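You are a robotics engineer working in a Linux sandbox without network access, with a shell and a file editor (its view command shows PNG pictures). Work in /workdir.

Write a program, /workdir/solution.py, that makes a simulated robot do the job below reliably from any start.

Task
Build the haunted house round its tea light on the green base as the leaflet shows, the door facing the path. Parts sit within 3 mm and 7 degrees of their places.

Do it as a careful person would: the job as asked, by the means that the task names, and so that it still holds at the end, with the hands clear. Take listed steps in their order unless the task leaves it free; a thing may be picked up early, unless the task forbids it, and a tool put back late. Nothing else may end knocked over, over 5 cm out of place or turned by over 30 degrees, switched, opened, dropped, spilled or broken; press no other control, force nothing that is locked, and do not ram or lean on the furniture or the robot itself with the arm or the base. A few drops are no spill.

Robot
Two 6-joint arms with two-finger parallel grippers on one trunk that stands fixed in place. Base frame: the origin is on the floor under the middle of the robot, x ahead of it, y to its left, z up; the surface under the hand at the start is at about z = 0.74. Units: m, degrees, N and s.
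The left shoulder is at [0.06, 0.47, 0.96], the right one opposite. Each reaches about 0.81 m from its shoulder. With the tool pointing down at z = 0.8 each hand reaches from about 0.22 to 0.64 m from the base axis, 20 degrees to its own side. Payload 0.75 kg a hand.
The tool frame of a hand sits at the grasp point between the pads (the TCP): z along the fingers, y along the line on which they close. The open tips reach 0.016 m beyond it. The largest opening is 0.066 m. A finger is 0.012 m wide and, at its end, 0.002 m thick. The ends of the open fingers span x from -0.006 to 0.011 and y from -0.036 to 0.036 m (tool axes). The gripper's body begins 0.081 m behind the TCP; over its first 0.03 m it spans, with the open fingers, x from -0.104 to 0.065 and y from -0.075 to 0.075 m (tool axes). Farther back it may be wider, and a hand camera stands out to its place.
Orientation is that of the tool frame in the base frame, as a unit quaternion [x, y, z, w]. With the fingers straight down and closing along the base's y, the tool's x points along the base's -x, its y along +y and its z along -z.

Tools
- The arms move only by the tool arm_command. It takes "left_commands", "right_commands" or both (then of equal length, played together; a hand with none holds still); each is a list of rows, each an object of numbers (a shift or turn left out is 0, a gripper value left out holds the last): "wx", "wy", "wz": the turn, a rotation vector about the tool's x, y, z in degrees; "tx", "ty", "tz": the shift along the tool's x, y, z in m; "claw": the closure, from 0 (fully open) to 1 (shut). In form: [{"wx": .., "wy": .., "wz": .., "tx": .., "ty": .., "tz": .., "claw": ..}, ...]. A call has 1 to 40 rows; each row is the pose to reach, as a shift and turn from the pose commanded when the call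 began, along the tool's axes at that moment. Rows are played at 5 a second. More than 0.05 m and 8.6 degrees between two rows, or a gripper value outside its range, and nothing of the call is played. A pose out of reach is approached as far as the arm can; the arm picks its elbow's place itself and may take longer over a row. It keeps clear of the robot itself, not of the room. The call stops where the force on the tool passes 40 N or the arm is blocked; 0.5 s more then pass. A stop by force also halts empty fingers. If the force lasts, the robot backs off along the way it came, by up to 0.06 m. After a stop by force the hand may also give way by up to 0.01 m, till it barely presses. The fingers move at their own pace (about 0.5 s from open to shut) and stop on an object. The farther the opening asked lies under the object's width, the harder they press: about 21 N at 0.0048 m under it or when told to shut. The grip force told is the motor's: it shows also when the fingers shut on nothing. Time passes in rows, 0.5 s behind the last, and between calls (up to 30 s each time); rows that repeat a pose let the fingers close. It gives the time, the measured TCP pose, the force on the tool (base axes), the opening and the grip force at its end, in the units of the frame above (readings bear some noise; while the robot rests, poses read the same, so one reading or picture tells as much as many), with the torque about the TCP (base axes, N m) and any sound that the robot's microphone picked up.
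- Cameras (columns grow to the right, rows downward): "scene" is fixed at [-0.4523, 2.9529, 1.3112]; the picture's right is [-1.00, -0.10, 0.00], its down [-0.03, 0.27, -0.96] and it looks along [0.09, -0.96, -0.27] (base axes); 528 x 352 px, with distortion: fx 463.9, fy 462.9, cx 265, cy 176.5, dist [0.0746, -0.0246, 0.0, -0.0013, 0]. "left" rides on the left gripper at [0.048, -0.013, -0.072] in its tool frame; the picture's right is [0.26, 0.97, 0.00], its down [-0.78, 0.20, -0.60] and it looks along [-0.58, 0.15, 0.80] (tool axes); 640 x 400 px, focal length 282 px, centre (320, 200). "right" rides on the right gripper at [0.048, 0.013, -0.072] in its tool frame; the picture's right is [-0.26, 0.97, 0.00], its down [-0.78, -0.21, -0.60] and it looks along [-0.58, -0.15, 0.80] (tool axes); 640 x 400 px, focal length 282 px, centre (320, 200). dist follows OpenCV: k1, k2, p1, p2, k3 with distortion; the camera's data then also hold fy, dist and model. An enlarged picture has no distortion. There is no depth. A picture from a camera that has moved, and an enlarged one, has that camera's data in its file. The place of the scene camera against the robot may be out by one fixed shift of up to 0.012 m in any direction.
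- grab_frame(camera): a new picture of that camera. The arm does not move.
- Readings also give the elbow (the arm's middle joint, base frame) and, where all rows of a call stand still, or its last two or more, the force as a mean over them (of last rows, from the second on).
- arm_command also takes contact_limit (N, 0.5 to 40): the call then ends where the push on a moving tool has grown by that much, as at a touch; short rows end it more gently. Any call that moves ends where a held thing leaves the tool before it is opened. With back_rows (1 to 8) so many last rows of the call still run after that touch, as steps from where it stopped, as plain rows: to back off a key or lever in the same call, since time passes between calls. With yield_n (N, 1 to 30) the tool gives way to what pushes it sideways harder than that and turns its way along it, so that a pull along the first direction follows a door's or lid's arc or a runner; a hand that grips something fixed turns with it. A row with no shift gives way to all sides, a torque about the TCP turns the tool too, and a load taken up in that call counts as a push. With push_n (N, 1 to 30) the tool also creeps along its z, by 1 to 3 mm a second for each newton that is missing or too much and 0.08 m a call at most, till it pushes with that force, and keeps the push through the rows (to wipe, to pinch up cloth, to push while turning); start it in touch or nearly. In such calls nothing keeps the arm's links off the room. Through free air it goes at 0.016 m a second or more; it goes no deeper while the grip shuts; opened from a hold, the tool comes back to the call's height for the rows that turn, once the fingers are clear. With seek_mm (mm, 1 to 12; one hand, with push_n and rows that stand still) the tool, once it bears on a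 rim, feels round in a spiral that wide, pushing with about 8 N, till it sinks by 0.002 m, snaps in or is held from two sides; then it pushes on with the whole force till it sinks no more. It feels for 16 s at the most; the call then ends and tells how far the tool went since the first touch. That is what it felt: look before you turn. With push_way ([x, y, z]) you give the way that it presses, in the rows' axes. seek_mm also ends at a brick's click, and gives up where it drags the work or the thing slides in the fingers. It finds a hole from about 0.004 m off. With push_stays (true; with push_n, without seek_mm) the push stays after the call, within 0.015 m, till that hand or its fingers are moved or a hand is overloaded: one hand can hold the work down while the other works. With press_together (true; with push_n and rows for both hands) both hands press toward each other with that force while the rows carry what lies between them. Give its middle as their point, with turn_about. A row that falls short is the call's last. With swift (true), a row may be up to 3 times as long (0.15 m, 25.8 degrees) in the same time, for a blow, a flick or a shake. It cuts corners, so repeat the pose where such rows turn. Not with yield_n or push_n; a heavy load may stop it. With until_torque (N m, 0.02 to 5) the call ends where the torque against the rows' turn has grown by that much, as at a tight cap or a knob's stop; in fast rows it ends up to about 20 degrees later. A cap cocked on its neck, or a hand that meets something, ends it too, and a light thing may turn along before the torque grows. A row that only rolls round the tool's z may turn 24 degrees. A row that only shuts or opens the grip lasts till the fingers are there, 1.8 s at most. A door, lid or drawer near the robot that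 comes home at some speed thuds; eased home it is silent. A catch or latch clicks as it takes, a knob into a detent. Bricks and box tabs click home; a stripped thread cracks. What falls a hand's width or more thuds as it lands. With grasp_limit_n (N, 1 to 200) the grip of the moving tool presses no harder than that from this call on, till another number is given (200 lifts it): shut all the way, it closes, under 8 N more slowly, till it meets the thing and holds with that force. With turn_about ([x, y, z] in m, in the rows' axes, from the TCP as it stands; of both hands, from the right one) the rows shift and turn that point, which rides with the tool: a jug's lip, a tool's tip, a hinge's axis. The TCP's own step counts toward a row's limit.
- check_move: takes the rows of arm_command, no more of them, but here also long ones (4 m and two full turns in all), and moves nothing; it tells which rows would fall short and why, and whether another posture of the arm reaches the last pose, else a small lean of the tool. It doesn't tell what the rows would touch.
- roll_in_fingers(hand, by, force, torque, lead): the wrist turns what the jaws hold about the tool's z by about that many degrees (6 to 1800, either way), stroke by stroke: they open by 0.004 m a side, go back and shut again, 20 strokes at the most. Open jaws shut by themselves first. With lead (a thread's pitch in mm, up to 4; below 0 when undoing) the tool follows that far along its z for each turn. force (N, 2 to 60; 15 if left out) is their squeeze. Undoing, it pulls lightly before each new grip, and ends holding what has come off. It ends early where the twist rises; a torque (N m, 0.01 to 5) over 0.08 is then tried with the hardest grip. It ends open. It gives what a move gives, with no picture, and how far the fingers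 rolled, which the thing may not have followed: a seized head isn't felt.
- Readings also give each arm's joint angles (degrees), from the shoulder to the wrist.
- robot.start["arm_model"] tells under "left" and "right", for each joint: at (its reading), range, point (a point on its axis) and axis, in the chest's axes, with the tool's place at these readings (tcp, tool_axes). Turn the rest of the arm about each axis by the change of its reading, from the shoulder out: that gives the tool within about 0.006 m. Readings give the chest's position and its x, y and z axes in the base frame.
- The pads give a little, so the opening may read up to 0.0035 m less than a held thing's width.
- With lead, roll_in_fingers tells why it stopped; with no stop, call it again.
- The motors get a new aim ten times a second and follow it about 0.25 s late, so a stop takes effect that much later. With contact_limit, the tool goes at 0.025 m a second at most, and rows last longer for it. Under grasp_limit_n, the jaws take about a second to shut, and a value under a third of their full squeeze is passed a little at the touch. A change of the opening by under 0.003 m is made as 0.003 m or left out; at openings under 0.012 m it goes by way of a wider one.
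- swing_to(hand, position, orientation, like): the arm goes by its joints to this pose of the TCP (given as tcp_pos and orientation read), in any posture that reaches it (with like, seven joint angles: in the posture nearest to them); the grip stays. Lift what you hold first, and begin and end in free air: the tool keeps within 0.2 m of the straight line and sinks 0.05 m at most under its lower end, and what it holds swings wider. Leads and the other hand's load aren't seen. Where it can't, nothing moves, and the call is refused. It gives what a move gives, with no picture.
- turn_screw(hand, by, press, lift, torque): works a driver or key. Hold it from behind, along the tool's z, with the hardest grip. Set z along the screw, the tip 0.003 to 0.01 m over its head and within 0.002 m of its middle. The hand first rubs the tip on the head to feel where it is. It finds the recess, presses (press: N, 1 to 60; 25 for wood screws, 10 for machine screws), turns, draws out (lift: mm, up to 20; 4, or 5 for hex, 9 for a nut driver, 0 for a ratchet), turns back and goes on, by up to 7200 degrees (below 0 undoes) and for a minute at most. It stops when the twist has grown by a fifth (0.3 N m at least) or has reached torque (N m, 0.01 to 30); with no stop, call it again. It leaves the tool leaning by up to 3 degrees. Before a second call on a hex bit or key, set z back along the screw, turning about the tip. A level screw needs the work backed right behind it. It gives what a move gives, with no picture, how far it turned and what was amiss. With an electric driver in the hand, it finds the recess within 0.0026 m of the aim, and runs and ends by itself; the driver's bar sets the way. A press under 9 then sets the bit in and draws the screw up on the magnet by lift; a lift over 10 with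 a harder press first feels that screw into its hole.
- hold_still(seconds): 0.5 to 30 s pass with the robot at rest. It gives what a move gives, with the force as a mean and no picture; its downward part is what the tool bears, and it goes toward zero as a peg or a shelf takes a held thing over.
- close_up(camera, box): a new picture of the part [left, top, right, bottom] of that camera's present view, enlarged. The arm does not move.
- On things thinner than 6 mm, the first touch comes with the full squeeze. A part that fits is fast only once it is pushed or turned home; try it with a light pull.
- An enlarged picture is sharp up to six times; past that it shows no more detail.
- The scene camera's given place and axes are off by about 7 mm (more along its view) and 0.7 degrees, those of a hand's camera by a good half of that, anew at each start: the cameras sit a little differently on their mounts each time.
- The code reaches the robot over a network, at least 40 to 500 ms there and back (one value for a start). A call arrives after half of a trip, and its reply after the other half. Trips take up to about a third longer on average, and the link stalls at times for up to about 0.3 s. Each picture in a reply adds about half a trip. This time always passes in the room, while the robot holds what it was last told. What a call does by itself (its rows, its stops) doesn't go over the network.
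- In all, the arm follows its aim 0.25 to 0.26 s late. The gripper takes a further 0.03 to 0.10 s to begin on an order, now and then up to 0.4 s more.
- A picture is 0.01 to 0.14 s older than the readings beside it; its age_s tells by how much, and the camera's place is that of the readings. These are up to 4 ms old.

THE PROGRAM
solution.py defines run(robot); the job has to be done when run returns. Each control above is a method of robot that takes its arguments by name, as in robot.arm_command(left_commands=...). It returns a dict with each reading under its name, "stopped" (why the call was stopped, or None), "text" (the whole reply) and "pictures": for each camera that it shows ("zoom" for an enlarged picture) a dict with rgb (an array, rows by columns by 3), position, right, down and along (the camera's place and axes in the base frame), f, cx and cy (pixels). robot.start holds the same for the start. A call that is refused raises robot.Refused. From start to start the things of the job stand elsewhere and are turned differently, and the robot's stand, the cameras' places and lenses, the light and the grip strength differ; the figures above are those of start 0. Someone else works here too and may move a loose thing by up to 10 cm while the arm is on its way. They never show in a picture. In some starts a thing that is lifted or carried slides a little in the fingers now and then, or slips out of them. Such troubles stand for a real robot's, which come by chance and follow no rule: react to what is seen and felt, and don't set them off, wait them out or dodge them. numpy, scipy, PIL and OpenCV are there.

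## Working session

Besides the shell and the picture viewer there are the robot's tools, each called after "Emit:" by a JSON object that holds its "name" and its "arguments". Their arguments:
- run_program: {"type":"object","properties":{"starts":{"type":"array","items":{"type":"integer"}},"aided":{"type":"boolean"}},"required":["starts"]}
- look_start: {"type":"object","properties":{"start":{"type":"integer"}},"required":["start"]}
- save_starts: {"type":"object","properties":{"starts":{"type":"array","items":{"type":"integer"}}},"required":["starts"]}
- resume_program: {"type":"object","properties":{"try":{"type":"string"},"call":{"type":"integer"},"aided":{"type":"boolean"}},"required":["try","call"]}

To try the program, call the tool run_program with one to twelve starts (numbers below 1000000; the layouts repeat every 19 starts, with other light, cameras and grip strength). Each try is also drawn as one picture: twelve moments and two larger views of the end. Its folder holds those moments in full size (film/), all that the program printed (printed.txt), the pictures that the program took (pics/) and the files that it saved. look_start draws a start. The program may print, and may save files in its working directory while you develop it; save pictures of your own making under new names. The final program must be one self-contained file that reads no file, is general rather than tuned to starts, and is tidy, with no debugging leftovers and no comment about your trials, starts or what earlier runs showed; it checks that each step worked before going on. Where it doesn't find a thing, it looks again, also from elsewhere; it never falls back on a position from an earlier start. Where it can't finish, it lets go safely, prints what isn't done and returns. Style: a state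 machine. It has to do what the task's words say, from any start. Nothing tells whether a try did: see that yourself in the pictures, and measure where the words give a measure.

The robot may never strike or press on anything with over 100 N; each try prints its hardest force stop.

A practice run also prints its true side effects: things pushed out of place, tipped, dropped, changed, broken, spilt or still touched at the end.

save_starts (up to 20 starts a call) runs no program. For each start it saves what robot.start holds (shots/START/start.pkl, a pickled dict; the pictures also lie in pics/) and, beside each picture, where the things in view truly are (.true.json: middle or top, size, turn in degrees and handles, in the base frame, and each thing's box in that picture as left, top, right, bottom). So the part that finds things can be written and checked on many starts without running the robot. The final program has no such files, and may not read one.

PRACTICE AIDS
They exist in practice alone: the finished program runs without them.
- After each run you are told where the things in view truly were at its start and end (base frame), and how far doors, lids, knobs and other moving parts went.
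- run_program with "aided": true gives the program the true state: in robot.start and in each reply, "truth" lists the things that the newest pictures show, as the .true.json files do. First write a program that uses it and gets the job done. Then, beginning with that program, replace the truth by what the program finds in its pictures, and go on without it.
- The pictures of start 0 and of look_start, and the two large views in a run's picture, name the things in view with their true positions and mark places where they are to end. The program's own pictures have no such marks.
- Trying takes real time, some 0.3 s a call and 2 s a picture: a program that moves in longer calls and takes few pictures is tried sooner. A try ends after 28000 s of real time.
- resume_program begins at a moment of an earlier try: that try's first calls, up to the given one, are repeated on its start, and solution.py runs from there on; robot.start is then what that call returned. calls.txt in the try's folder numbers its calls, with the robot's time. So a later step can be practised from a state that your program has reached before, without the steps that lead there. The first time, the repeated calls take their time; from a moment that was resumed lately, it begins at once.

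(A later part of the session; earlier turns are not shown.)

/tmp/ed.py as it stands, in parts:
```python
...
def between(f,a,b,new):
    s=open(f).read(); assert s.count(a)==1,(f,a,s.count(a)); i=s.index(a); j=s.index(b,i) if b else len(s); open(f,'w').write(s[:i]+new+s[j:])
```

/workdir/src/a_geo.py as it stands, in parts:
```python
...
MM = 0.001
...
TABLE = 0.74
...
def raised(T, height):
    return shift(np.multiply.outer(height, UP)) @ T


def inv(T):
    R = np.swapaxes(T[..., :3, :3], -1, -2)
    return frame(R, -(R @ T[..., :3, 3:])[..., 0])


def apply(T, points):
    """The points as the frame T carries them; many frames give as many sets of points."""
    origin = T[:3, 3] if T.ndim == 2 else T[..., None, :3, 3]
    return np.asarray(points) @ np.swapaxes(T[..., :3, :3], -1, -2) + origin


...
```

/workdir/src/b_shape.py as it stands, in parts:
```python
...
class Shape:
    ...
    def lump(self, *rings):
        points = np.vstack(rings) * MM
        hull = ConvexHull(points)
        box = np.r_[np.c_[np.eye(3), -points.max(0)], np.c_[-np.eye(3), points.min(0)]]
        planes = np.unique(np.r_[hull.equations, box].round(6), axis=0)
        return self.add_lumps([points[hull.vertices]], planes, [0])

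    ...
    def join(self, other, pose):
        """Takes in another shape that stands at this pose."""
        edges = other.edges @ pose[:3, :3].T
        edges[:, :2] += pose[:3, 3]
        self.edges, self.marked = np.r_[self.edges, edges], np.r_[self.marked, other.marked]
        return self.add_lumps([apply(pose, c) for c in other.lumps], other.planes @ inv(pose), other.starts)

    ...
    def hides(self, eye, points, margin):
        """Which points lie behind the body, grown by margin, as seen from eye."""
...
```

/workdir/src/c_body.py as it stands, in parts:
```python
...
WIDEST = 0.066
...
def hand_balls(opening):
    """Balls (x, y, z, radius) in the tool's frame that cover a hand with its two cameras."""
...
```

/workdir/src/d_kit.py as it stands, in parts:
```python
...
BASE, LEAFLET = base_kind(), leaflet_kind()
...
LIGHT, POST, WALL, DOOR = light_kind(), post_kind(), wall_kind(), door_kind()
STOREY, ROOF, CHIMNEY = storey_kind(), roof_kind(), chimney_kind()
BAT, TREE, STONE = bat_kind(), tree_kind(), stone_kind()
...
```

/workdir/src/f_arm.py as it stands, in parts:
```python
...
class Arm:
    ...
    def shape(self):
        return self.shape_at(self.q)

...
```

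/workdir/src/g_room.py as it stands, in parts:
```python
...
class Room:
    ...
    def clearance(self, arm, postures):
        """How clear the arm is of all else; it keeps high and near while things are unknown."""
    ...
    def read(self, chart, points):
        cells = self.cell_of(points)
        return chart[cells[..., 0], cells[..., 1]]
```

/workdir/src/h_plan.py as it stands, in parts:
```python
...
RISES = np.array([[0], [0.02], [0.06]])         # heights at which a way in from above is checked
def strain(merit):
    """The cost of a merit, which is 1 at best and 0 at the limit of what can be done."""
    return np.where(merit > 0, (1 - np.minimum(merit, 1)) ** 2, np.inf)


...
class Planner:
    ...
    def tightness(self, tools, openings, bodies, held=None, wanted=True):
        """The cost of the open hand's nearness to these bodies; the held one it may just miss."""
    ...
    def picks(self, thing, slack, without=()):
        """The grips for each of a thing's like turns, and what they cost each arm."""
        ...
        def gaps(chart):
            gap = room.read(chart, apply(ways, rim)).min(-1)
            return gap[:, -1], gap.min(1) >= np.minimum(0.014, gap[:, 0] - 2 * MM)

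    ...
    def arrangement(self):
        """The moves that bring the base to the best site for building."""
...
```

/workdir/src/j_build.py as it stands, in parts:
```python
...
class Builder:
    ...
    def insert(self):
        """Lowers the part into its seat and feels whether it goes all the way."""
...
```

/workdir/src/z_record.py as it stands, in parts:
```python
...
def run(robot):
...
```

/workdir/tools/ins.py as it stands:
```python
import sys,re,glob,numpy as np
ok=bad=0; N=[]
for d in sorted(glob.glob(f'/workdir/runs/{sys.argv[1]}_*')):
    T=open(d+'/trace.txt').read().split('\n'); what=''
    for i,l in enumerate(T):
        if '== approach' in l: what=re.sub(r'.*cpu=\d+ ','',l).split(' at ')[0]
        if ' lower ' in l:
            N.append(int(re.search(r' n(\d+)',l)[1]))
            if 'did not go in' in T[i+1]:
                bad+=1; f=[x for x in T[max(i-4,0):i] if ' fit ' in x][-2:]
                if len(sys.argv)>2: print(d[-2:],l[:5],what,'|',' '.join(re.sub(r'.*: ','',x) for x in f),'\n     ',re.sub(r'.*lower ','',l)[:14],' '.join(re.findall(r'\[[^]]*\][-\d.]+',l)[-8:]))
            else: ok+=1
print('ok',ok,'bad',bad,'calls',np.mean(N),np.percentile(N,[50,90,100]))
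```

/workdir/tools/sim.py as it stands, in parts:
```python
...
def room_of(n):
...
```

```bash
cd /workdir; ls -la runs/025_start61 runs/025_start68; tail -5 runs/025_start61/calls.txt | cut -c1-300; cat runs/025_start61/printed.txt; cat /tmp/f.txt | tail -50; cd tools; python ins.py 025 v | cut -c1-420
```

```text
runs/025_start61:
total 1532
drwxr-xr-x  4 agent agent    4096 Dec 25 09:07 .
drwxr-xr-x 62 agent agent    4096 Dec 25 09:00 ..
-rw-r--r--  1 agent agent     993 Jan  1  1970 calls.txt
drwxr-xr-x  2 agent agent    4096 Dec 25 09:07 film
-rw-r--r--  1 agent agent 1424374 Jan  1  1970 film.png
drwxr-xr-x  2 agent agent    4096 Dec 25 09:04 pics
-rw-r--r--  1 agent agent       0 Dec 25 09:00 printed.txt
-rw-r--r--  1 agent agent  121653 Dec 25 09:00 solution.py

runs/025_start68:
total 1544
drwxr-xr-x  4 agent agent    4096 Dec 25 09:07 .
drwxr-xr-x 62 agent agent    4096 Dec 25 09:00 ..
-rw-r--r--  1 agent agent    1061 Jan  1  1970 calls.txt
drwxr-xr-x  2 agent agent    4096 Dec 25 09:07 film
-rw-r--r--  1 agent agent 1435341 Jan  1  1970 film.png
drwxr-xr-x  2 agent agent    4096 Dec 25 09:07 pics
-rw-r--r--  1 agent agent       0 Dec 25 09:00 printed.txt
-rw-r--r--  1 agent agent  121653 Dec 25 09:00 solution.py
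44 128.6 s close_up
45 135.0 s arm_command
46 135.2 s close_up
47 141.8 s arm_command
48 141.9 s close_up
0 OK   tea light l132 [290. 110. 740.] 41s tea  l1.3 w37 17>30 l90 | tea  l0.6 w37 30>60 l0s
0 OK   post l90 [ 505. -245.  754.] 16s post r1.8 w16 10>10 l90 | post r0.8 w16 40>50 l0s
0 OK   window wall l90 [415.  75. 740.] 52s wind l10.1 w63 0>0 l90 | wind l4.4 w63 30>60 l0s
0 OK   door wall l90 [405. 120. 740.] 30s door l10.1 w63 0>0 l90 | door l2.9 w63 50>40 l0s | door l0.1 w5 20>20 l0s
0 FAIL upper storey l122 [500. 105. 740.] 11s 
0 FAIL roof l124 [310. 325. 740.] 18s 
0 FAIL chimney l180 [480. -55. 740.] 16s 
0 FAIL bat l90 [ 375. -125.  754.] 427s bat r9.3 w9 0>0 l90 | bat r9.3 w9 0>0 l90 | bat r9.3 w9 0>0 l90 | bat r9.3 w9 0>0 l90 | bat r9.3 w9 0>0 l90 | bat r9.3 w9 0>0 l90 | bat r9.3 w9 0>0 l90
0 FAIL tree l90 [ 325. -200.  740.] 295s grav r0.1 w8 30>30 l0s | tree r9.5 w12 0>0 l90 | tree r9.5 w12 0>0 l90 | tree r9.5 w12 0>0 l90 | tree r9.5 w12 0>0 l90 | tree r9.5 w12 0>0 l90 | tree r9.5 w12 0>0 l90
0 OK   gravestone l90 [ 430. -175.  754.] 5s grav r1.4 w26 60>30 l0s | grav r0.1 w8 30>30 l0s
1 OK   tea light l132 [315. 400. 740.] 22s tea  l1.4 w37 34>10 l90 | tea  l0.6 w37 40>50 l0s
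1 OK   post l90 [455. -90. 754.] 2s post r0.8 w16 10>80 l0s
1 OK   window wall l90 [425. 180. 740.] 46s base r0.5 w20 20>20 l0 | wind l10.1 w63 0>0 l90 | wind l3.5 w63 20>70 l0s | wind l0.0 w5 0>0 l0s
1 OK   door wall l90 [290.  90. 754.] 19s base r0.5 w20 20>20 l0 | door l3.0 w63 30>60 l0s |  finds no free way | door l3.3 w63 30>60 l0s | door l0.0 w5 0>0 l0s
1 FAIL upper storey l180 [590. 195. 740.] 19s base l0.4 w20 10>10 l0
1 OK   roof l90 [330. 115. 754.] 2s roof l0.7 w56 0>90 l0s
1 FAIL chimney l180 [505. -15. 740.] 16s base r0.5 w20 20>20 l0
1 FAIL bat l90 [ 470. -135.  754.] 10s base r0.5 w20 20>20 l0
1 FAIL tree l90 [410. -55. 754.] 119s grav r0.1 w8 20>20 l0s | tree r9.7 w12 20>20 l90 | tree r9.5 w12 0>0 l90 | tree r9.5 w12 0>0 l90 | tree r9.5 w12 0>0 l90 | tree r9.5 w12 0>0 l90 | tree r9.5 w12 0>0 l90
1 FAIL gravestone l90 [340. -95. 740.] 85s grav r9.1 w26 0>0 l90 | grav r9.1 w26 0>0 l90 | grav r9.1 w26 0>0 l90 | grav r9.1 w26 0>0 l90 | grav r9.1 w26 0>0 l90 | grav r9.1 w26 0>0 l90 | grav r9.1 w26 0>0 l90
2 OK   tea light l90 [240. 190. 740.] 23s tea  l2.3 w37 0>0 l90 | tea  l0.6 w37 30>60 l0s
2 OK   post l90 [390.   0. 754.] 2s post r1.0 w16 60>30 l0s
2 OK   window wall l90 [300. 265. 754.] 29s wind l10.1 w63 0>0 l90 | wind l2.7 w63 40>50 l0s | wind l0.0 w5 20>20 l0s
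2 OK   door wall l90 [250. 250. 754.] 4s door l2.6 w63 60>30 l0s | door l0.1 w5 20>20 l0s
2 OK   upper storey l115 [540. 280. 740.] 8s uppe l0.7 w44 35>35 l115 | uppe r0.5 w44 35>80 l0s
2 OK   roof l90 [425. 410. 740.] 4s roof l0.2 w20 40>50 l0 | roof l0.0 w20 0>0 l0s
2 OK   chimney l180 [ 380. -195.  740.] 8s chim r2.3 w15 50>44 l86 | chim r0.8 w15 46>40 l0s
2 FAIL bat l90 [ 475. -140.  754.] 121s bat r9.3 w9 0>0 l90 | bat r9.3 w9 0>0 l90 | bat r9.3 w9 0>0 l90 | bat r9.3 w9 0>0 l90 | bat r9.3 w9 0>0 l90 | bat r9.3 w9 0>0 l90 | bat r9.3 w9 0>0 l90
2 FAIL tree l90 [350. -45. 754.] 12s grav r0.1 w8 30>30 l0s
2 OK   gravestone l90 [340. -40. 754.] 5s grav r1.4 w26 40>50 l0 | base r0.4 w20 20>20 l0 | grav r0.1 w8 30>30 l0s
3 OK   tea light l0 [355. 220. 740.] 3s tea  l0.2 w37 0>0 l0s
3 OK   post l90 [395. -45. 754.] 2s post l1.3 w16 30>60 l0s
3 FAIL window wall l90 [295. 110. 754.] 12s 
3 FAIL door wall l90 [350. 170. 754.] 306s door l10.1 w63 0>0 l90 | door l10.1 w63 0>0 l90 | door l10.1 w63 0>0 l90 | door l10.1 w63 0>0 l90 | door l10.1 w63 0>0 l90 | door l10.1 w63 0>0 l90 | door l10.1 w63 0>0 l90
3 OK   upper storey l115 [495. 320. 740.] 1s uppe l0.4 w44 35>80 l0s
3 FAIL roof l124 [470. 220. 740.] 10s 
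3 OK   chimney l180 [315. -65. 740.] 10s chim r2.4 w15 50>44 l86 | chim l0.8 w15 36>50 l0s
3 FAIL bat l90 [460.  40. 740.] 5s 
3 FAIL gravestone l90 [270.  65. 754.] 12s tree l0.3 w8 50>50 l0s
58  211  post right cost 0.04 tilt 20 w 16+11 | s0.88 n284 d[-0.2 -0.7 1.0][-0.5 0.6 0.4] s0.91 n1014 d[0.6 -0.2 -0.3][0.1 0.1 -0.1] 
      e10 left 8.8 n [0.2 -0.7 3.6]1.3 [0.1 -0.4 1.2]-0.9 [0.1 0.3 0.2]0.8 [0.8 0.9 -0.1]2.2 [0.6 0.4 -0.6]0.4 [0.7 0.2 -0.9]1.5 [0.7 0.2 -1.2]2.6 [1.4 1.4 -1.2]5.8
58  609  bat right cost 0.21 tilt 30 w 8+11 | s0.87 n143 d[-0.8 0.1 1.3][-0.0 -0.4 -0.5] s0.89 n562 d[-0.6 -0.9 -0.5][-0.0 -0.2 -0.1] 
      e10 left 8.1 n [-0.9 0.1 7.0]1.0 [-1.1 -0.4 3.2]0.2 [-0.3 0.4 1.0]0.4 [-0.3 0.1 0.0]0.4 [0.1 0.6 -1.3]2.2 [0.4 0.6 -1.7]0.9 [0.5 0.6 -1.9]3.5 [1.0 0.8 -1.9]7.0
58  628  bat right cost 0.21 tilt 30 w 8+11 | s0.89 n147 d[0.3 -0.1 0.8][-0.6 -0.3 -0.3] s0.88 n573 d[0.1 0.2 0.0][0.0 0.0 0.1] 
      e10 left 8.9 n [0.3 0.6 0.1]2.0 [2.0 1.5 0.3]2.0 [1.4 1.0 0.4]-0.5 [-0.0 -0.4 1.0]-0.2 [0.4 0.1 -0.4]0.8 [0.2 -0.0 -0.6]0.5 [0.3 0.1 -0.7]3.7 [0.9 0.9 -1.1]6.5
58  710  tree left cost 1.04 tilt 60 w 8+11 | s0.74 n182 d[-2.8 -0.0 1.1][0.4 0.1 1.3] s0.88 n1665 d[-0.3 0.6 0.9][0.2 -0.1 0.3] 
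      e10 left 8.2 n [3.9 -0.4 10.3]1.3 [-1.2 -0.6 5.8]1.1 [-2.3 0.9 2.8]1.3 [0.2 0.4 0.9]2.4 [0.1 0.3 0.3]1.1 [-0.1 -0.2 -1.3]1.9 [0.4 -0.1 -1.8]5.3
60  207  post right cost 0.02 tilt 10 w 16+11 | s0.84 n230 d[-0.1 0.3 0.7][0.4 -0.0 0.4] s0.91 n1190 d[-0.2 0.0 -0.3][0.0 -0.1 0.1] 
      e10 left 8.4 n [-1.3 -0.1 4.1]-0.3 [-0.6 -1.5 0.3]-0.1 [0.1 -0.5 -0.5]-0.4 [0.1 -0.1 -1.4]0.5 [0.2 0.0 -1.3]2.4 [0.2 0.2 -1.6]3.6Traceback (most recent call last):
  File "/workdir/tools/ins.py", line 4, in <module>
    T=open(d+'/trace.txt').read().split('\n'); what=''
      ~~~~^^^^^^^^^^^^^^^^
FileNotFoundError: [Errno 2] No such file or directory: '/workdir/runs/025_start61/trace.txt'
```

```bash
cd /workdir/tools; sed -i "s|for d in sorted(glob.glob(f'/workdir/runs/{sys.argv\[1\]}_\*')):|for d in sorted(x[:-10] for x in glob.glob(f'/workdir/runs/{sys.argv[1]}_*/trace.txt')):|" ins.py; python ins.py 025 v | cut -c1-330 | tail -42; python ins.py 024
```

```text
      e10 left 8.8 n [0.2 -0.7 3.6]1.3 [0.1 -0.4 1.2]-0.9 [0.1 0.3 0.2]0.8 [0.8 0.9 -0.1]2.2 [0.6 0.4 -0.6]0.4 [0.7 0.2 -0.9]1.5 [0.7 0.2 -1.2]2.6 [1.4 1.4 -1.2]5.8
58  609  bat right cost 0.21 tilt 30 w 8+11 | s0.87 n143 d[-0.8 0.1 1.3][-0.0 -0.4 -0.5] s0.89 n562 d[-0.6 -0.9 -0.5][-0.0 -0.2 -0.1] 
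      e10 left 8.1 n [-0.9 0.1 7.0]1.0 [-1.1 -0.4 3.2]0.2 [-0.3 0.4 1.0]0.4 [-0.3 0.1 0.0]0.4 [0.1 0.6 -1.3]2.2 [0.4 0.6 -1.7]0.9 [0.5 0.6 -1.9]3.5 [1.0 0.8 -1.9]7.0
58  628  bat right cost 0.21 tilt 30 w 8+11 | s0.89 n147 d[0.3 -0.1 0.8][-0.6 -0.3 -0.3] s0.88 n573 d[0.1 0.2 0.0][0.0 0.0 0.1] 
      e10 left 8.9 n [0.3 0.6 0.1]2.0 [2.0 1.5 0.3]2.0 [1.4 1.0 0.4]-0.5 [-0.0 -0.4 1.0]-0.2 [0.4 0.1 -0.4]0.8 [0.2 -0.0 -0.6]0.5 [0.3 0.1 -0.7]3.7 [0.9 0.9 -1.1]6.5
58  710  tree left cost 1.04 tilt 60 w 8+11 | s0.74 n182 d[-2.8 -0.0 1.1][0.4 0.1 1.3] s0.88 n1665 d[-0.3 0.6 0.9][0.2 -0.1 0.3] 
      e10 left 8.2 n [3.9 -0.4 10.3]1.3 [-1.2 -0.6 5.8]1.1 [-2.3 0.9 2.8]1.3 [0.2 0.4 0.9]2.4 [0.1 0.3 0.3]1.1 [-0.1 -0.2 -1.3]1.9 [0.4 -0.1 -1.8]5.3
60  207  post right cost 0.02 tilt 10 w 16+11 | s0.84 n230 d[-0.1 0.3 0.7][0.4 -0.0 0.4] s0.91 n1190 d[-0.2 0.0 -0.3][0.0 -0.1 0.1] 
      e10 left 8.4 n [-1.3 -0.1 4.1]-0.3 [-0.6 -1.5 0.3]-0.1 [0.1 -0.5 -0.5]-0.4 [0.1 -0.1 -1.4]0.5 [0.2 0.0 -1.3]2.4 [0.2 0.2 -1.6]3.6
62  149  post right cost 0.09 tilt 30 w 16+11 | s0.90 n232 d[0.1 0.3 0.4][-0.1 -0.2 -0.9] s0.98 n523 d[0.2 -0.2 -1.3][0.1 0.2 0.0] 
      e10 left 9.2 n [0.3 -0.7 7.3]1.3 [-0.8 -1.3 2.0]0.6 [0.4 -0.1 1.9]0.5 [0.6 0.4 2.0]0.8 [0.5 0.3 1.4]0.6 [0.2 -0.3 -0.8]0.2 [0.3 0.0 -0.8]4.3
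62  162  post right cost 0.09 tilt 30 w 16+11 | s0.90 n246 d[0.1 -0.5 -0.4][-0.4 0.2 0.4] s0.98 n528 d[0.0 0.1 -0.2][0.1 -0.1 -0.0] 
      e10 left 8.9 n [-1.4 -0.9 4.2]0.3 [-0.6 -0.3 2.6]0.6 [0.2 0.1 2.4]1.2 [-0.3 -0.3 -0.9]1.8 [0.4 0.6 -0.7]4.0 [0.1 0.4 -0.8]-0.5 [0.1 0.7 -1.1]5.9
63  125  post right cost 0.16 tilt 40 w 16+11 | s0.94 n342 d[-0.4 0.7 -0.5][0.7 0.2 -0.6] s0.98 n665 d[-0.9 -0.2 -0.8][0.0 0.2 -0.1] 
      e10 left 9.2 n [-0.8 -1.2 3.6]0.4 [-0.0 0.0 2.0]0.5 [0.4 0.5 1.3]0.9 [0.5 0.4 -0.3]2.0 [0.6 0.4 -0.3]3.2 [0.9 1.0 -0.8]5.5
63  142  post right cost 0.16 tilt 40 w 16+11 | s0.92 n352 d[-1.3 -0.4 -0.3][-0.6 0.8 -0.2] s0.97 n708 d[-0.2 -0.0 -0.0][0.0 -0.0 0.0] 
      e10 left 8.7 n [0.2 0.0 2.3]1.6 [0.2 -0.2 1.9]1.0 [0.2 -0.5 1.2]1.6 [0.5 -0.4 0.7]2.4 [0.1 -0.7 -0.6]2.0 [-0.3 -0.4 -1.1]2.2 [-0.3 0.2 -1.1]3.2 [0.4 1.1 -1.3]6.1
63  161  post right cost 0.16 tilt 40 w 16+11 | s0.92 n350 d[-0.4 -0.9 0.4][-0.7 0.8 -0.1] s0.97 n708 d[0.1 0.2 -0.1][0.0 -0.0 0.0] 
      e10 left 10.5  [0.6 -0.5 0.5]0.3 [-0.4 1.3 0.1]2.6 [-0.5 1.2 -0.0]1.5 [-0.4 0.3 -0.1]0.1 [1.8 3.2 1.0]3.4 [1.1 1.4 0.9]0.8 [0.7 0.7 0.7]0.6 [0.8 -0.2 0.5]3.5
63  209  post right cost 0.04 tilt 20 w 16+11 | s0.87 n275 d[0.1 0.1 0.2][0.3 -0.1 -0.7] s0.95 n876 d[0.4 -0.1 0.4][0.0 -0.1 0.0] 
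      e10 left 9.1 n [-0.1 0.8 0.3]-0.6 [0.2 0.9 0.8]0.5 [-0.2 0.1 0.5]-0.3 [-0.2 0.1 0.5]0.7 [-0.6 -0.5 -1.1]0.2 [0.0 0.9 -0.9]3.1 [0.2 1.1 -1.0]2.8 [0.5 1.5 -0.9]6.8
63  256  post right cost 0.04 tilt 20 w 16+11 | s0.92 n283 d[-0.1 -0.2 -0.3][-0.3 0.1 -0.0] s0.93 n979 d[0.3 0.1 -0.1][-0.1 -0.0 0.1] 
      e10 left 8.9 n [0.3 0.4 1.5]-0.5 [-0.6 -1.1 -0.1]-0.1 [-0.2 0.3 0.3]0.9 [0.5 1.5 -0.2]1.1 [-0.1 -0.5 -0.8]-0.5 [0.5 1.2 -0.8]2.0 [0.4 1.1 -1.0]2.9 [1.1 1.7 -1.1]6.2
64  155  post right cost 0.48 tilt 50 w 16+11 | s0.93 n304 d[0.7 -0.2 -2.9][-0.4 -0.2 -0.6] s0.94 n648 d[1.1 -0.5 -0.7][-0.2 -0.0 0.0] 
      e10 left 9.1 n [-1.0 -0.6 -0.9]0.2 [1.0 2.2 2.4]1.7 [0.5 1.4 3.6]0.4 [0.4 -0.2 2.9]-0.4 [0.0 -0.2 3.0]-1.2 [-0.2 0.3 3.3]0.0 [0.1 -0.1 3.1]-1.6 [-1.2 -2.4 -0.9]3.0
64  228  post right cost 0.09 tilt 30 w 16+11 | s0.87 n279 d[0.0 -0.1 0.1][0.9 0.3 0.2] s0.92 n1165 d[0.5 -0.1 0.5][0.1 0.1 -0.1] 
      e10 left 8.3 n [0.9 0.7 0.2]1.5 [0.3 -0.3 0.1]-0.4 [1.3 0.8 -0.3]0.4 [0.5 -0.7 -0.9]-0.3 [0.9 0.1 -0.6]1.5 [0.6 1.0 -1.3]1.1 [0.8 0.9 -1.4]4.8 [1.4 2.0 -1.7]7.2
65  173  post right cost 0.12 tilt 30 w 16+11 | s0.84 n214 d[0.8 0.4 0.0][0.3 -0.6 -0.5] s0.93 n580 d[0.9 0.3 0.1][0.2 -0.1 0.0] 
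      e10 left 8.6 n [0.5 1.1 0.1]0.7 [0.2 0.3 -0.1]-0.4 [-0.2 0.1 -0.1]-0.2 [0.6 1.0 -0.8]3.4 [0.7 1.0 -0.8]-0.2 [0.1 -0.0 -1.2]0.0 [0.0 -0.2 -1.2]0.1 [-0.0 -0.1 -1.4]-0.1
65  191  post right cost 0.12 tilt 30 w 16+11 | s0.86 n218 d[0.2 0.1 0.2][0.1 -0.3 -0.1] s0.93 n586 d[-0.1 0.1 0.1][0.0 -0.0 -0.0] 
      e10 left 8.5 n [0.7 1.2 -0.6]2.5 [0.5 0.9 -0.7]-0.3 [1.8 2.2 -0.7]4.1 [1.0 1.4 -1.4]0.5 [0.7 0.8 -1.4]0.2 [0.7 0.5 -1.4]-0.5 [0.6 0.2 -1.3]1.1 [0.7 0.1 -1.5]2.6
65  202  post right cost 0.12 tilt 30 w 16+11 | s0.87 n212 d[1.0 0.5 0.2][0.3 -1.0 0.3] s0.93 n580 d[1.0 0.2 0.0][-0.0 0.0 -0.3] 
      e10 left 10.0  [-1.4 -0.5 4.1]1.4 [-1.1 -0.5 0.5]0.8 [-0.6 0.4 0.2]0.3 [-0.6 0.4 0.2]3.0 [-0.3 1.0 -0.0]5.6
65  240  post right cost 0.04 tilt 20 w 16+11 | s0.84 n213 d[0.3 0.2 1.0][0.1 -0.2 -0.5] s0.94 n841 d[-0.3 0.2 0.3][-0.1 -0.2 -0.2] 
      e10 left 9.1 n [0.4 0.7 6.7]1.4 [-0.0 -0.8 2.4]0.4 [0.3 0.4 1.7]1.2 [0.1 0.3 -0.8]0.9 [0.1 0.3 -0.9]4.0
65  258  post right cost 0.04 tilt 20 w 16+11 | s0.84 n212 d[-0.1 -0.2 0.1][0.0 0.0 0.1] s0.94 n839 d[0.1 -0.4 -0.0][-0.0 -0.0 -0.0] 
      e10 left 9.6 n [-0.5 0.9 0.7]1.3 [-0.5 0.6 0.5]0.0 [-0.2 0.3 -0.4]0.8 [0.4 1.1 -0.4]3.8 [0.2 0.7 -0.5]-0.9 [0.3 0.9 -0.4]3.0 [0.3 1.0 -0.6]2.7 [1.7 3.0 -0.4]6.7
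65  305  post right cost 0.04 tilt 20 w 16+11 | s0.87 n231 d[-0.4 0.5 -0.1][0.5 -0.1 -0.3] s0.92 n984 d[-0.1 -0.1 -0.0][-0.0 0.0 0.0] 
      e10 left 9.6 n [0.4 0.7 2.8]-0.1 [0.4 0.5 2.9]-1.3 [1.2 1.6 3.0]0.7 [0.9 1.5 0.9]1.0 [0.3 -0.0 -0.1]1.1 [0.0 -0.3 -0.1]0.7 [0.5 0.6 -0.1]3.2 [0.5 0.8 -0.4]5.5
65  729  tree left cost 0.32 tilt 20 w 8+11 | s0.80 n165 d[0.4 -0.6 -1.4][0.2 -0.2 -0.4] s0.83 n1151 d[-0.5 -0.3 -0.0][-0.0 0.2 0.1] 
      e10 left 8.3 n [1.4 0.1 8.6]2.0 [-0.2 0.8 3.9]0.0 [-0.5 0.4 1.6]0.9 [0.2 -0.4 1.5]0.4 [-0.3 -0.4 -1.3]0.3 [-0.2 -0.4 -1.4]3.4 [0.0 -0.7 -1.7]6.5
ok 113 bad 21 calls 10.761194029850746 [11. 15. 19.]
ok 78 bad 13 calls 11.31868131868132 [11. 15. 22.]
```

```bash
cd /workdir/runs; for s in 57 60 62 63; do echo "#### $s"; awk '/DROPPED/{buf=""} {buf=buf"\n"$0} END{print buf}' 025_start$s/trace.txt | cut -c1-210 | grep -v "match l" | head -24; done
```

```text
#### 57

 390 DROPPED upper storey row 19/24 at [383.9 34.4 859.5]
 392 SETBACK dropped
 392 == recover t=708 cpu=113
 397 == choose t=715 cpu=113
 397 == search t=715 cpu=113
 398    fit base: s0.68 n869 d[0.5 0.2 0.2][0.0 -0.1 0.0]
 398    fit base: s0.98 n520 d[-0.0 0.0 -0.0][0.0 0.0 -0.0]
 398    fit upper storey: s0.32 n339 d[-0.3 -1.6 1.9][1.2 2.5 -0.0]
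 398    gauge 00
 401       tumble [381.2 -30.6 762.5] l77 s0.36 n295 w-3.2 t0.76
 401    confirm upper storey False [384.3 -0.5 813.9] -3 l0
 401    try_seats upper storey False
 401    cand upper storey 
 403    cand upper storey [462 190 800] l123 s0.79 w2.1 t0.72 | [157 -145 789] l115 s0.43 w-1.1 t0.93 | [208 -200 741] l0 s0.40 w-1.6 t0.93
 405    confirm upper storey True [461.8 189.4 801.1] 136 l122
 405 == choose t=731 cpu=124
 405 == choose t=731 cpu=124
 405 == give_up t=731 cpu=133
 405 == park t=731 cpu=133
 407 == report t=750 cpu=133
#### 60

 341 DROPPED door wall row 9/20 at [325.5 199.6 788.2]
 343 SETBACK dropped
 343 == recover t=601 cpu=85
 348 == choose t=608 cpu=85
 348 == search t=608 cpu=85
 348    try_seats door wall False
 348    cand door wall 
 350    cand door wall [319 211 744] l90 s0.91 w4.9 t0.85 | [300 161 756] l90 s0.39 w-1.9 t0.25
 352    confirm door wall True [319.0 210.7 743.1] -111 l90
 352 == choose t=611 cpu=86
 352 == choose t=611 cpu=86
 352 == give_up t=611 cpu=97
 352 == park t=611 cpu=97
 354 == report t=629 cpu=97
#### 62

 113 DROPPED post row 14/48 at [475.6 -150.9 844.5]
 115 SETBACK dropped
 115 == recover t=330 cpu=74
 120 == choose t=337 cpu=74
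 120 == search t=337 cpu=74
 120    try_seats post False
 120    cand post 
 122    cand post [498 -61 749] l90 s0.72 w2.6 t0.99 | [664 106 748] l90 s0.43 w-1.2 t0.80 | [654 233 748] l90 s0.42 w-1.0 t0.74
 124    confirm post True [499.3 -60.7 751.1] -114 l90
 124 == choose t=342 cpu=76
 124 == approach t=342 cpu=78 post right cost 0.09 tilt 30 w 16+11 at [508.2 -265.7 744.2] -76 to [453.6 16.6 745.2]
 126    fit post holder: s0.88 n782 d[0.8 -0.8 -0.1][0.1 -0.1 -0.1]
 126    refit post holder True [446.1 -259.2 740.2] -76.4 lean 0.1
 126 == grasp t=350 cpu=79
 134    homed [0.63 0.36 0.68] in 4
 135 == carry t=363 cpu=79 width 15.1
 139 == aim t=380 cpu=79 width 15.1
 141    fit post: s0.90 n232 d[0.1 0.3 0.4][-0.1 -0.2 -0.9]
 141    fit base: s0.98 n523 d[0.2 -0.2 -1.3][0.1 0.2 0.0]
 141 == insert t=380 cpu=80
 149    lower e10 left 9.2 n7 [0.3 -0.7 7.3]1.3 [-0.8 -1.3 2.0]0.6 [0.4 -0.1 1.9]0.5 [0.6 0.4 2.0]0.8 [0.5 0.3 1.4]0.6 [0.2 -0.3 -0.8]0.2 [0.3 0.0 -0.8]4.3
 150 SETBACK the post did not go in
 150 == carry t=393 cpu=80 width 15.1
#### 63

 317 DROPPED window wall row 14/47 at [420.6 191.8 832.4]
 319 SETBACK dropped
 319 == recover t=548 cpu=89
 324 == choose t=554 cpu=89
 324 == search t=554 cpu=89
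 324    try_seats window wall False
 324    cand window wall 
 326    cand window wall [415 229 744] l90 s0.60 w0.8 t0.99 | [438 155 754] l0 s0.35 w-2.5 t0.75 | [736 606 740] l0 s0.23 w-3.6 t0.85
 329       tumble [407.9 183.6 747.6] l83 s0.98 n506 w9.6 t1.00
 329    confirm window wall True [407.9 183.6 747.6] 127 l83
 329 == choose t=559 cpu=96
 329 == approach t=559 cpu=96 window wall left cost 0.00 tilt 0 w 5+11 at [459.1 268.4 744.6] -91 to [390.8 52.1 754.2]
 331    fit wall holder: s0.80 n479 d[-0.0 -0.1 -0.0][-0.4 -0.0 0.1]
 331    refit wall holder True [443.0 268.8 740.6] -91.4 lean 0.3
 331 == grasp t=570 cpu=97
 336    homed [-0.09 0.11 -0.67] in 2
 337 == carry t=577 cpu=97 width 3.9
 340 == aim t=589 cpu=97 width 3.9
 342    fit window wall: s0.83 n189 d[0.3 0.3 0.3][-0.1 0.1 -0.3]
 342    fit base: s0.89 n1277 d[0.1 0.7 0.3][-0.0 -0.1 0.0]
 342 == insert t=589 cpu=97
 354    lower e66 left -0.1 n11 [1.0 -0.6 7.4]0.3 [0.6 -0.0 4.4]-0.3 [0.5 -0.1 2.6]0.8 [-0.2 -0.1 -0.9]0.0 [0.2 -0.5 -1.0]0.4 [-0.2 0.1 -2.1]0.5 [0.3 -0.6 -7.4]0.7 [1.1 -1.6 -22.4]2.3 [-0.7 0.7 -37.8]1.4 [-0.3 
 354 == release t=602 cpu=97
```

```bash
cd /workdir/runs; for s in 64 66 67; do echo "#### $s"; awk '/DROPPED/{buf=""} {buf=buf"\n"$0} END{print buf}' 025_start$s/trace.txt | cut -c1-170 | grep -v -e "match l" -e " fit " -e homed -e "gauge" -e lower| head -36; done; grep -h -B6 "STOPPED" 025_start6[46]/trace.txt | cut -c1-170; grep -h -m1 -A1 "== choose" 024_start4[29]/trace.txt | cut -c1-100
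```

```text
#### 64

 650 DROPPED tree row 10/26 at [496.3 156.0 800.8]
 652 SETBACK dropped
 652 == recover t=1101 cpu=133
 657 == choose t=1108 cpu=133
 657 == search t=1108 cpu=133
 657    try_seats tree False
 657    cand tree 
 659    cand tree [501 124 743] l90 s0.86 w4.9 t0.98 | [288 586 740] l0 s0.73 w1.3 t0.97 | [551 119 744] l90 s0.28 w-2.1 t0.32
 660    confirm tree True [501.0 124.6 743.8] -113 l90
 660 == choose t=1108 cpu=136
 660 == approach t=1108 cpu=136 gravestone right cost 0.25 tilt 30 w 8+11 at [427.7 -10.9 744.2] -106 to [278.3 96.3 744.4]
 663    refit post holder True [466.5 -80.0 740.0] -105.8 lean 0.3
 663 == grasp t=1117 cpu=136
 670 == carry t=1127 cpu=136 width 6.8
 673 == aim t=1136 cpu=137 width 6.8
 675 == insert t=1136 cpu=137
 686 == release t=1148 cpu=137
 689 == check t=1154 cpu=137
 691 == choose t=1154 cpu=137
 691 == choose t=1154 cpu=140
 691 == approach t=1154 cpu=143 tree left cost 9.68 tilt 10 w 12+11 at [501.0 124.6 743.8] -113 to [451.1 269.7 744.0]
 695    refit tree True [500.1 125.4 744.6] -113.3 lean 89.9
 695 == grasp t=1173 cpu=144
 702 == carry t=1183 cpu=144 width 12.2
 705 == aim t=1194 cpu=144 width 12.2
 707 == insert t=1194 cpu=144
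 715 == release t=1203 cpu=144
 718 == check t=1207 cpu=144
 719    refit tree True [452.3 269.2 744.4] -90.1 lean 90.4
 719 == choose t=1207 cpu=144
 719 == choose t=1207 cpu=147
 719 == approach t=1207 cpu=152 tree left cost 9.45 tilt 0 w 12+11 at [452.3 269.2 744.4] -90 to [451.1 269.7 744.0]
 722    refit tree True [451.8 269.4 744.3] -90.1 lean 90.4
 722 == grasp t=1220 cpu=152
 728 == carry t=1228 cpu=152 width 12.2
#### 66

 572 DROPPED bat row 12/22 at [326.1 -79.3 848.4]
 574 SETBACK dropped
 574 == recover t=1006 cpu=127
 579 == choose t=1013 cpu=127
 579 == search t=1013 cpu=127
 579    try_seats bat False
 579    cand bat 
 581    cand bat [298 -120 744] l90 s0.62 w0.7 t0.95 | [170 -345 802] l180 s0.18 w-1.0 t0.80 | [184 129 746] l71 s0.36 w-2.4 t0.76
 585       tumble [298.1 -121.5 747.4] l82 s0.85 n429 w6.2 t0.81
 585    confirm bat True [298.1 -121.5 747.4] -149 l82
 585 == choose t=1023 cpu=137
 585 == choose t=1023 cpu=137
 585 == give_up t=1023 cpu=141
 585 == park t=1023 cpu=141
 587 == report t=1044 cpu=142
#### 67

 354 DROPPED door wall row 1/16 at [348.8 282.5 790.3]
 356 SETBACK dropped
 356 == recover t=660 cpu=87
 361 == choose t=666 cpu=87
 361 == search t=666 cpu=87
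 361    try_seats door wall False
 361    cand door wall 
 363    cand door wall [343 281 743] l90 s0.67 w1.3 t0.84 | [313 256 742] l90 s0.43 w-1.1 t0.50 | [692 461 742] l90 s0.43 w-0.2 t0.00
 367       tumble [338.0 285.2 763.5] l110 s0.97 n534 w9.7 t0.99
 367    confirm door wall True [338.0 285.2 763.5] -82 l110
 367 == choose t=672 cpu=95
 367 == choose t=672 cpu=96
 367 == approach t=672 cpu=108 door wall left cost 9.68 tilt 30 w 63+3 at [338.0 285.2 763.5] -82 to [430.0 403.0 742.5]
 370    refit door wall True [338.0 285.5 764.4] -82.5 lean 109.7
 370 == grasp t=698 cpu=108
 379 == carry t=713 cpu=108 width 61.8
 379 SETBACK there is no place for the door wall
 379 == recover t=713 cpu=108
 382 == choose t=720 cpu=108
 382 == carry t=720 cpu=108 width 61.8
 382 SETBACK there is no place for the door wall
 382 == recover t=720 cpu=108
 385 == choose t=724 cpu=108
 385 == carry t=724 cpu=108 width 61.8
 385 SETBACK there is no place for the door wall
 385 == recover t=724 cpu=108
 388 == choose t=728 cpu=108
 388 == carry t=728 cpu=108 width 61.8
 388 SETBACK there is no place for the door wall
 388 == recover t=728 cpu=108
 391 == choose t=732 cpu=108
 391 == carry t=732 cpu=108 width 61.8
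 391 SETBACK there is no place for the door wall
 391 == recover t=732 cpu=108
 393 == choose t=735 cpu=108
 915 == grasp t=1516 cpu=235
 920    homed [0.21 0.60 0.41] in 2
 921 == carry t=1524 cpu=235 width 11.9
 923 == aim t=1527 cpu=235 width 11.9
 925    fit tree: s0.81 n403 d[-0.3 -1.3 0.5][-1.0 0.4 0.2]
 925 == insert t=1527 cpu=235
 926 STOPPED stopped in row 8 (left hand): the held thing left the tool; the commanded pose is now the measured one
--
 407 == approach t=733 cpu=103 upper storey left cost 0.00 tilt 0 w 44+11 at [453.0 221.1 747.5] -177 to [324.6 23.2 813.8]
 409    fit upper storey: s0.97 n357 d[-0.5 0.3 0.8][0.2 -0.2 -0.0]
 409    refit upper storey True [453.6 220.9 748.3] -177.4 lean 8.8
 409 == grasp t=748 cpu=104
 415    homed [0.29 -0.81 -0.30] in 3
 416 == carry t=757 cpu=104 width 43.1
 417 STOPPED stopped in row 7 (left hand): the held thing left the tool; the commanded pose is now the measured one
  46 == choose t=134 cpu=31
  46 == approach t=134 cpu=56 tea light left cost 0.00 tilt 0 w 37+11 at [339.4 139.5 740.6] 13 to [
```

```bash
cd /workdir/tools; cat sim.py ds.py dump.py; ls data; export OMP_NUM_THREADS=1; cat > arr.py <<'E'
from sim import *
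import resource
for n in map(int,sys.argv[1:]):
    room=room_of(n); pl=Planner(room); t=time.time(); rh=pl.rehearse; L=[]
    def r(w,b):
        t0=time.time(); m,c=rh(w,b); L.append(f'{c:.1f}/{time.time()-t0:.1f}'); return m,c
    pl.rehearse=r
    ms=pl.arrangement(); print(n,'%.0fs'%(time.time()-t),resource.getrusage(0).ru_maxrss//1024,'MB',[m.thing.kind.name for m in ms],' '.join(L),flush=True)
E
(python arr.py 4 > /tmp/a4.txt &  python arr.py 11 > /tmp/a11.txt; wait); cat /tmp/a4.txt /tmp/a11.txt
```

```text
"""offline rooms from the truth"""
from rp import *
import h_plan as M,time
from h_plan import *
K={'graveyard base':BASE,'battery tea light':LIGHT,'upper storey':STOREY,'slate roof':ROOF,'chimney':CHIMNEY}
def room_of(n):
    class R: start=pickle.load(open(f'/workdir/shots/{n}/start.pkl','rb'))
    cal=Calibration(); arms=[Arm(R,s,cal) for s in SIDES]; room=Room(arms); T=truth(n)
    for a in arms: a.q=overviews(a)[0]
    P=lambda t:frame(rz(t['yaw']*DEG),t['centre'][:2]+[TABLE])
    for t in T:
        if t['name'] in K:
            next(x for x in room.every(K[t['name']]) if x.lost).put(P(t))
    posts=[t for t in T if 'corner post' in t['name']]; p=P(posts[0]); p[:2,3]=np.mean([t['centre'][:2] for t in posts],0); room.every(POST_RACK)[0].put(p@spot(0,-58))
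    walls=[t for t in T if t['name']=='window wall']; d=[t for t in T if t['name']=='door wall']
    room.every(WALL_RACK)[0].put(P(d[0])@spot(0,48) if d else P(min(walls,key=lambda t:t['centre'][0]))@spot(0,16))
    if n==4:
        c=room.every(CHIMNEY); c[0].put(shift([.399,-.2195,TABLE])@frame(rz(100*DEG))@CHIMNEY.rests[1]); c[1].put(frame(rz(.3),[.626,.058,TABLE]))
    C=np.vstack([apply(t.pose,t.shape.corners) for t in room.solids()]); C=C[(C[:,1]>-.16)&(C[:,1]<.28)]
    room.leaflet.put(frame(rz(-np.pi/2),[max(C[:,0].max()+.035,.57),.06,TABLE]))
    X=room.cells; room.bare[:]=((X[:,0]>.2)&(X[:,1]>-.42)&(X[:,1]<.45)).reshape(room.bare.shape); room.chart([])
    for t in room.things:
        if t.lost:
            f=room.leeway(room.solids()).ravel(); t.put(shift(X[np.argmax(np.minimum(f,.05)-.1*norm(X-[.4,-.2 if t.kind is CHIMNEY else .3,TABLE]))]))
    return room
def draw(room,text,extra=[]):
    k=330; im=np.full((int(.62*k),int(1.1*k),3),255,np.uint8); px=lambda p:np.c_[(0.6-p[:,1])*k,(0.8-p[:,0])*k].astype(np.int32)
    col={BASE:(60,160,60),WALL:(140,40,200),DOOR:(255,120,0),STOREY:(140,40,200),ROOF:(70,70,90),CHIMNEY:(230,0,0),POST_RACK:(170,170,170),WALL_RACK:(170,170,170),LIGHT:(255,200,0),LEAFLET:(220,220,200)}
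    for t in room.solids(): cv2.fillConvexPoly(im,cv2.convexHull(px(apply(t.pose,t.shape.corners))),col.get(t.kind,(0,0,0)))
    cv2.polylines(im,[px(apply(room.base.pose,np.array([[0,0,0],[0,-.07,0]])))],False,(255,255,255),2)
    for t in extra: cv2.polylines(im,[cv2.convexHull(px(apply(t.pose,t.shape.corners)))],True,(0,0,255))
    cv2.putText(im,text,(4,16),0,0.5,(0,0,0)); im[-1]=0; im[:,-1]=0; return im
def do(m): m.thing.settle(m.seat)
def tilt(T): return lean_of(T@frame(DOWN))/DEG
if __name__=='__main__':
  ims=[]
  for n in map(int,sys.argv[2:]):
    room=room_of(n); pl=Planner(room); t0=time.time(); old=[]; line=''
    for m in pl.arrangement():
        old.append(Thing(m.thing.kind,m.thing.pose)); do(m); line+=f' {m.thing.kind.name} {m.arm.side[0]} {m.cost:.2f} t{tilt(m.grip):.0f} w{m.width*1000:.0f}'
    ims.append(draw(room,str(n),old)); line+=f' ({time.time()-t0:.0f}s)'; k=0
    while room.steps_left() and k<22:
        k+=1; seats=room.steps_left()[0]; m=pl.next_move(seats)
        if not m: m=pl.detour(seats); line+=' DETOUR'
        if not m: line+=' FAIL '+seats[0].kind.name; room.spare(seats[0].kind)[0].settle(seats[0]); continue
        line+=f' {m.thing.kind.name[:2]}{m.arm.side[0].upper()}{tilt(m.grip):.0f}'+(f'[{m.cost:.1f}]' if m.cost>.4 else '')+('t' if m.opening-m.width<.006 else ''); do(m)
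    print(n,line,f'{time.time()-t0:.0f}s',flush=True)
  sheet(ims,5,out=f'/workdir/pics/{sys.argv[1]}.png')
"""rebuild pictures and rooms from dump.py's data with the current source"""
from rp import *
import j_build as M
from j_build import *
def data(run,n): return pickle.load(open(f'/workdir/tools/data/{run}_{n}.pkl','rb'))
def scene(e,errors=None):
    class R: start=pickle.load(open('/workdir/shots/0/start.pkl','rb')); Refused=KeyError
    b=Builder(R); room=b.room; b.calibration.adopt(e['errors'] if errors is None else errors,None,None); arms={a.side:a for a in room.arms}
    a=arms[e['side']]; o=room.other(a); a.q,a.opening,o.q,o.opening=e['q'],e['opening'],e['oq'],e['oopening']
    for t,(name,lost,place,parent) in zip(room.things,e['things']):
        t.lost,t.place,t.parent=lost,place,(None if parent is None else arms[parent] if isinstance(parent,str) else room.things[parent])
    p=Picture(dict(rgb=e['rgb'],f=e['f'],cx=e['centre'][0]+.5,cy=e['centre'][1]+.5),a.side,a.q,a.pose,a.chain.mount,finger_shape(a.opening),e['white']); p.call=e['call']
    return b,p.among([o])
"""dump.py run start until: all pictures of a run with the room's state at the time -> data/run_start.pkl"""
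from replay import *
import sys
run,n=int(sys.argv[1]),int(sys.argv[2]); until=int(sys.argv[3]) if len(sys.argv)>3 else 10**9
d=f'../runs/{run:03d}_start{n}'; S=module(d); out=[]; plain=S.Scout.look; match=S.Scout.match; M=[]
def look(s,arm,*a,**k):
    p=plain(s,arm,*a,**k); r=s.room; o=r.other(arm); i=len(S._REC.log)-1
    out.append(dict(call=i,side=arm.side,q=p.q,rgb=p.rgb,f=p.f,centre=p.centre,white=p.white,opening=arm.opening,errors=arm.calibration.errors,
      oq=o.q,oopening=o.opening,things=[(t.kind.name,t.lost,None if t.place is None else t.place,r.things.index(t.parent) if t.parent in r.things else getattr(t.parent,'side',None)) for t in r.things]))
    return p
def mt(s,p,t,at,rests,w,*a):
    f=match(s,p,t,at,rests,w,*a)
    if w==.02: M.append((len(S._REC.log)-1,t.kind.name,at,f.pose,f.share))
    return f
S.Scout.look=look; S.Scout.match=mt
replay(S,d,until); os.makedirs('data',exist_ok=True); pickle.dump((out,M),open(f'data/{run}_{n}.pkl','wb'))
24_38.pkl
24_39.pkl
24_40.pkl
24_42.pkl
24_44.pkl
24_45.pkl
24_46.pkl
24_47.pkl
24_48.pkl
24_49.pkl
4 85s 1364 MB ['tea light', 'base'] 6.8/13.5 7.2/12.6 7.3/11.8 6.5/12.6 6.8/12.6 6.5/13.4
11 75s 1339 MB [] 6.4/15.1 5.8/12.8 6.0/12.6 6.4/13.3 5.8/12.2
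```

```bash
cd /workdir/tools; export OMP_NUM_THREADS=1; cat > /tmp/pr.py <<'E'
import sys; sys.path.insert(0,'/workdir/tools')
from sim import *
import cProfile,pstats
room=room_of(int(sys.argv[1])); pl=Planner(room)
cProfile.run('pl.arrangement()','/tmp/p.out'); pstats.Stats('/tmp/p.out').sort_stats('cumtime').print_stats(22)
print({k.name:(len(k.grips),len(k.turns),len(k.shape.planes),len(k.balls)) for k in (BASE,LIGHT,POST,WALL,DOOR,STOREY,ROOF,CHIMNEY,BAT,TREE,STONE)},len(hand_balls(.02)))
E
python /tmp/pr.py 11 | cut -c1-150 | tail -30
```

```text
   Ordered by: cumulative time
   List reduced from 226 to 22 due to restriction <22>

   ncalls  tottime  percall  cumtime  percall filename:lineno(function)
        1    0.000    0.000   82.127   82.127 {built-in method builtins.exec}
        1    0.000    0.000   82.127   82.127 <string>:1(<module>)
        1    0.000    0.000   82.127   82.127 /workdir/src/h_plan.py:254(arrangement)
      480    0.169    0.000   79.536    0.166 /workdir/src/h_plan.py:60(tightness)
        5    0.001    0.000   72.776   14.555 /workdir/src/h_plan.py:238(rehearse)
       80    0.001    0.000   71.840    0.898 /workdir/src/h_plan.py:110(next_move)
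       80    0.004    0.000   71.838    0.898 /workdir/src/h_plan.py:100(direct_moves)
      161    0.051    0.000   70.930    0.441 /workdir/src/h_plan.py:75(picks)
     9153   37.628    0.004   67.509    0.007 /workdir/src/b_shape.py:119(clearance)
      601    1.192    0.002   59.871    0.100 /workdir/src/g_room.py:119(gaps)
    47132   21.538    0.000   21.538    0.000 {method 'reduce' of 'numpy.ufunc' objects}
     9770    0.034    0.000   17.980    0.002 {method 'max' of 'numpy.ndarray' objects}
     5528   10.081    0.002   10.081    0.002 {method 'reduceat' of 'numpy.ufunc' objects}
        6    0.003    0.000    9.351    1.558 /workdir/src/h_plan.py:194(slides)
        1    0.049    0.049    8.913    8.913 /workdir/src/h_plan.py:171(building_costs)
    21356    7.499    0.000    7.580    0.000 /workdir/src/a_geo.py:70(apply)
      145    0.019    0.000    6.867    0.047 /workdir/src/h_plan.py:86(best_move)
    11142    0.025    0.000    3.401    0.000 {method 'min' of 'numpy.ndarray' objects}
      652    0.076    0.000    1.860    0.003 /workdir/src/h_plan.py:15(stretch)
     2214    0.660    0.000    1.271    0.001 /workdir/src/c_body.py:56(joints)


{'base': (216, 1, 44, 760), 'tea light': (264, 12, 144, 119), 'post': (324, 4, 60, 108), 'window wall': (162, 2, 6, 103), 'door wall': (162, 2, 128, 8
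```

```bash
cd /workdir; cp -r src src_025; cat /tmp/ed.py
cat > /tmp/e1.py <<'E'
exec(open('/tmp/ed.py').read())
between('b_shape.py','    def clearance(','    def hides(','''    def clearance(self, points, enough=0.06):
        """About how far these points lie outside the body, exactly only up to `enough`."""
        gap = functools.reduce(np.maximum, (np.abs(points - self.middle) - (self.high - self.middle)).T).T
        near = gap < enough
        if near.any():
            each = np.split(self.planes[:, :3] @ points[near].T + self.planes[:, 3:], self.starts[1:])
            gap[near] = np.min([lump.max(0) for lump in each], 0)
        return gap

''')
between('g_room.py','    def gaps(','    def clearance(','''    def gaps(self, points, radii, bodies, table=True, enough=0.055):
        """The least gap, up to `enough`, between each set of balls and these bodies, or the table
        with what may be on it."""
        gap, squares = np.full(points.shape[:-1], enough), np.einsum('...k,...k', points, points)
        if table:
            gap = np.minimum(gap, points[..., 2] - TABLE - (radii > 0.01) * self.read(self.clutter, points) - radii)
        for body in bodies:
            shape, pose, reach = body.shape, body.pose, radii + body.berth
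            middle = apply(pose, shape.middle)
            near = squares - points @ (2 * middle) < (shape.radius + reach + enough) ** 2 - middle @ middle
            if near.any():
                reach = np.broadcast_to(reach, near.shape)[near]
                gap[near] = np.minimum(gap[near], shape.clearance(apply(inv(pose), points[near]), reach + enough) - reach)
        return gap.min(-1)

''')
between('h_plan.py','    def tightness(','    def picks(','''    def tightness(self, tools, openings, bodies, held=None, wanted=True, rises=RISES):
        """The cost of the open hand's nearness to these bodies; the held one it may just miss."""
        cost = np.full(tools.shape[:-2], np.inf)
        for opening in np.unique(openings):
            some = np.broadcast_to((openings == opening) & wanted, cost.shape)
            if some.any():
                balls = hand_balls(min(opening, WIDEST))
                distinct, which = np.unique(tools[some].round(5), axis=0, return_inverse=True)
                points = apply(raised(distinct, rises), balls[:, :3])
                merit = self.room.gaps(points, balls[:, 3], bodies, True, 6 * MM) / (6 * MM)
                if held:
                    merit = np.minimum(merit, self.room.gaps(points, balls[:, 3], [held], False, 1.5 * MM) / (1.5 * MM))
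                cost[some] = strain(merit.min(0))[which.ravel()]
        return cost

''')
E
cd src; python /tmp/e1.py; cd ../tools; export OMP_NUM_THREADS=1; python /tmp/pr.py 11 | cut -c1-130 | tail -27 | head -18;  python arr.py 4
```

```text
def sub(f,a,b):
    s=open(f).read(); assert s.count(a)==1,(f,a,s.count(a)); open(f,'w').write(s.replace(a,b))
def between(f,a,b,new):
    s=open(f).read(); assert s.count(a)==1,(f,a,s.count(a)); i=s.index(a); j=s.index(b,i) if b else len(s); open(f,'w').write(s[:i]+new+s[j:])

   ncalls  tottime  percall  cumtime  percall filename:lineno(function)
        1    0.000    0.000    7.901    7.901 {built-in method builtins.exec}
        1    0.000    0.000    7.901    7.901 <string>:1(<module>)
        1    0.000    0.000    7.901    7.901 /workdir/src/h_plan.py:254(arrangement)
        5    0.001    0.000    5.144    1.029 /workdir/src/h_plan.py:238(rehearse)
       80    0.001    0.000    4.886    0.061 /workdir/src/h_plan.py:110(next_move)
       80    0.003    0.000    4.885    0.061 /workdir/src/h_plan.py:100(direct_moves)
      480    0.044    0.000    4.838    0.010 /workdir/src/h_plan.py:60(tightness)
     1162    2.037    0.002    4.223    0.004 /workdir/src/g_room.py:119(gaps)
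      161    0.026    0.000    3.611    0.022 /workdir/src/h_plan.py:75(picks)
        6    0.003    0.001    2.756    0.459 /workdir/src/h_plan.py:194(slides)
      652    0.091    0.000    2.226    0.003 /workdir/src/h_plan.py:15(stretch)
        1    0.065    0.065    2.189    2.189 /workdir/src/h_plan.py:171(building_costs)
      145    0.017    0.000    1.660    0.011 /workdir/src/h_plan.py:86(best_move)
     2214    0.827    0.000    1.550    0.001 /workdir/src/c_body.py:56(joints)
    17308    0.820    0.000    0.865    0.000 /workdir/src/a_geo.py:70(apply)
     4624    0.547    0.000    0.837    0.000 /workdir/src/b_shape.py:119(clearance)
4 8s 295 MB ['tea light', 'base'] 6.8/0.8 6.4/0.8 6.5/0.7 6.5/0.9 6.4/1.0 6.8/1.0
```

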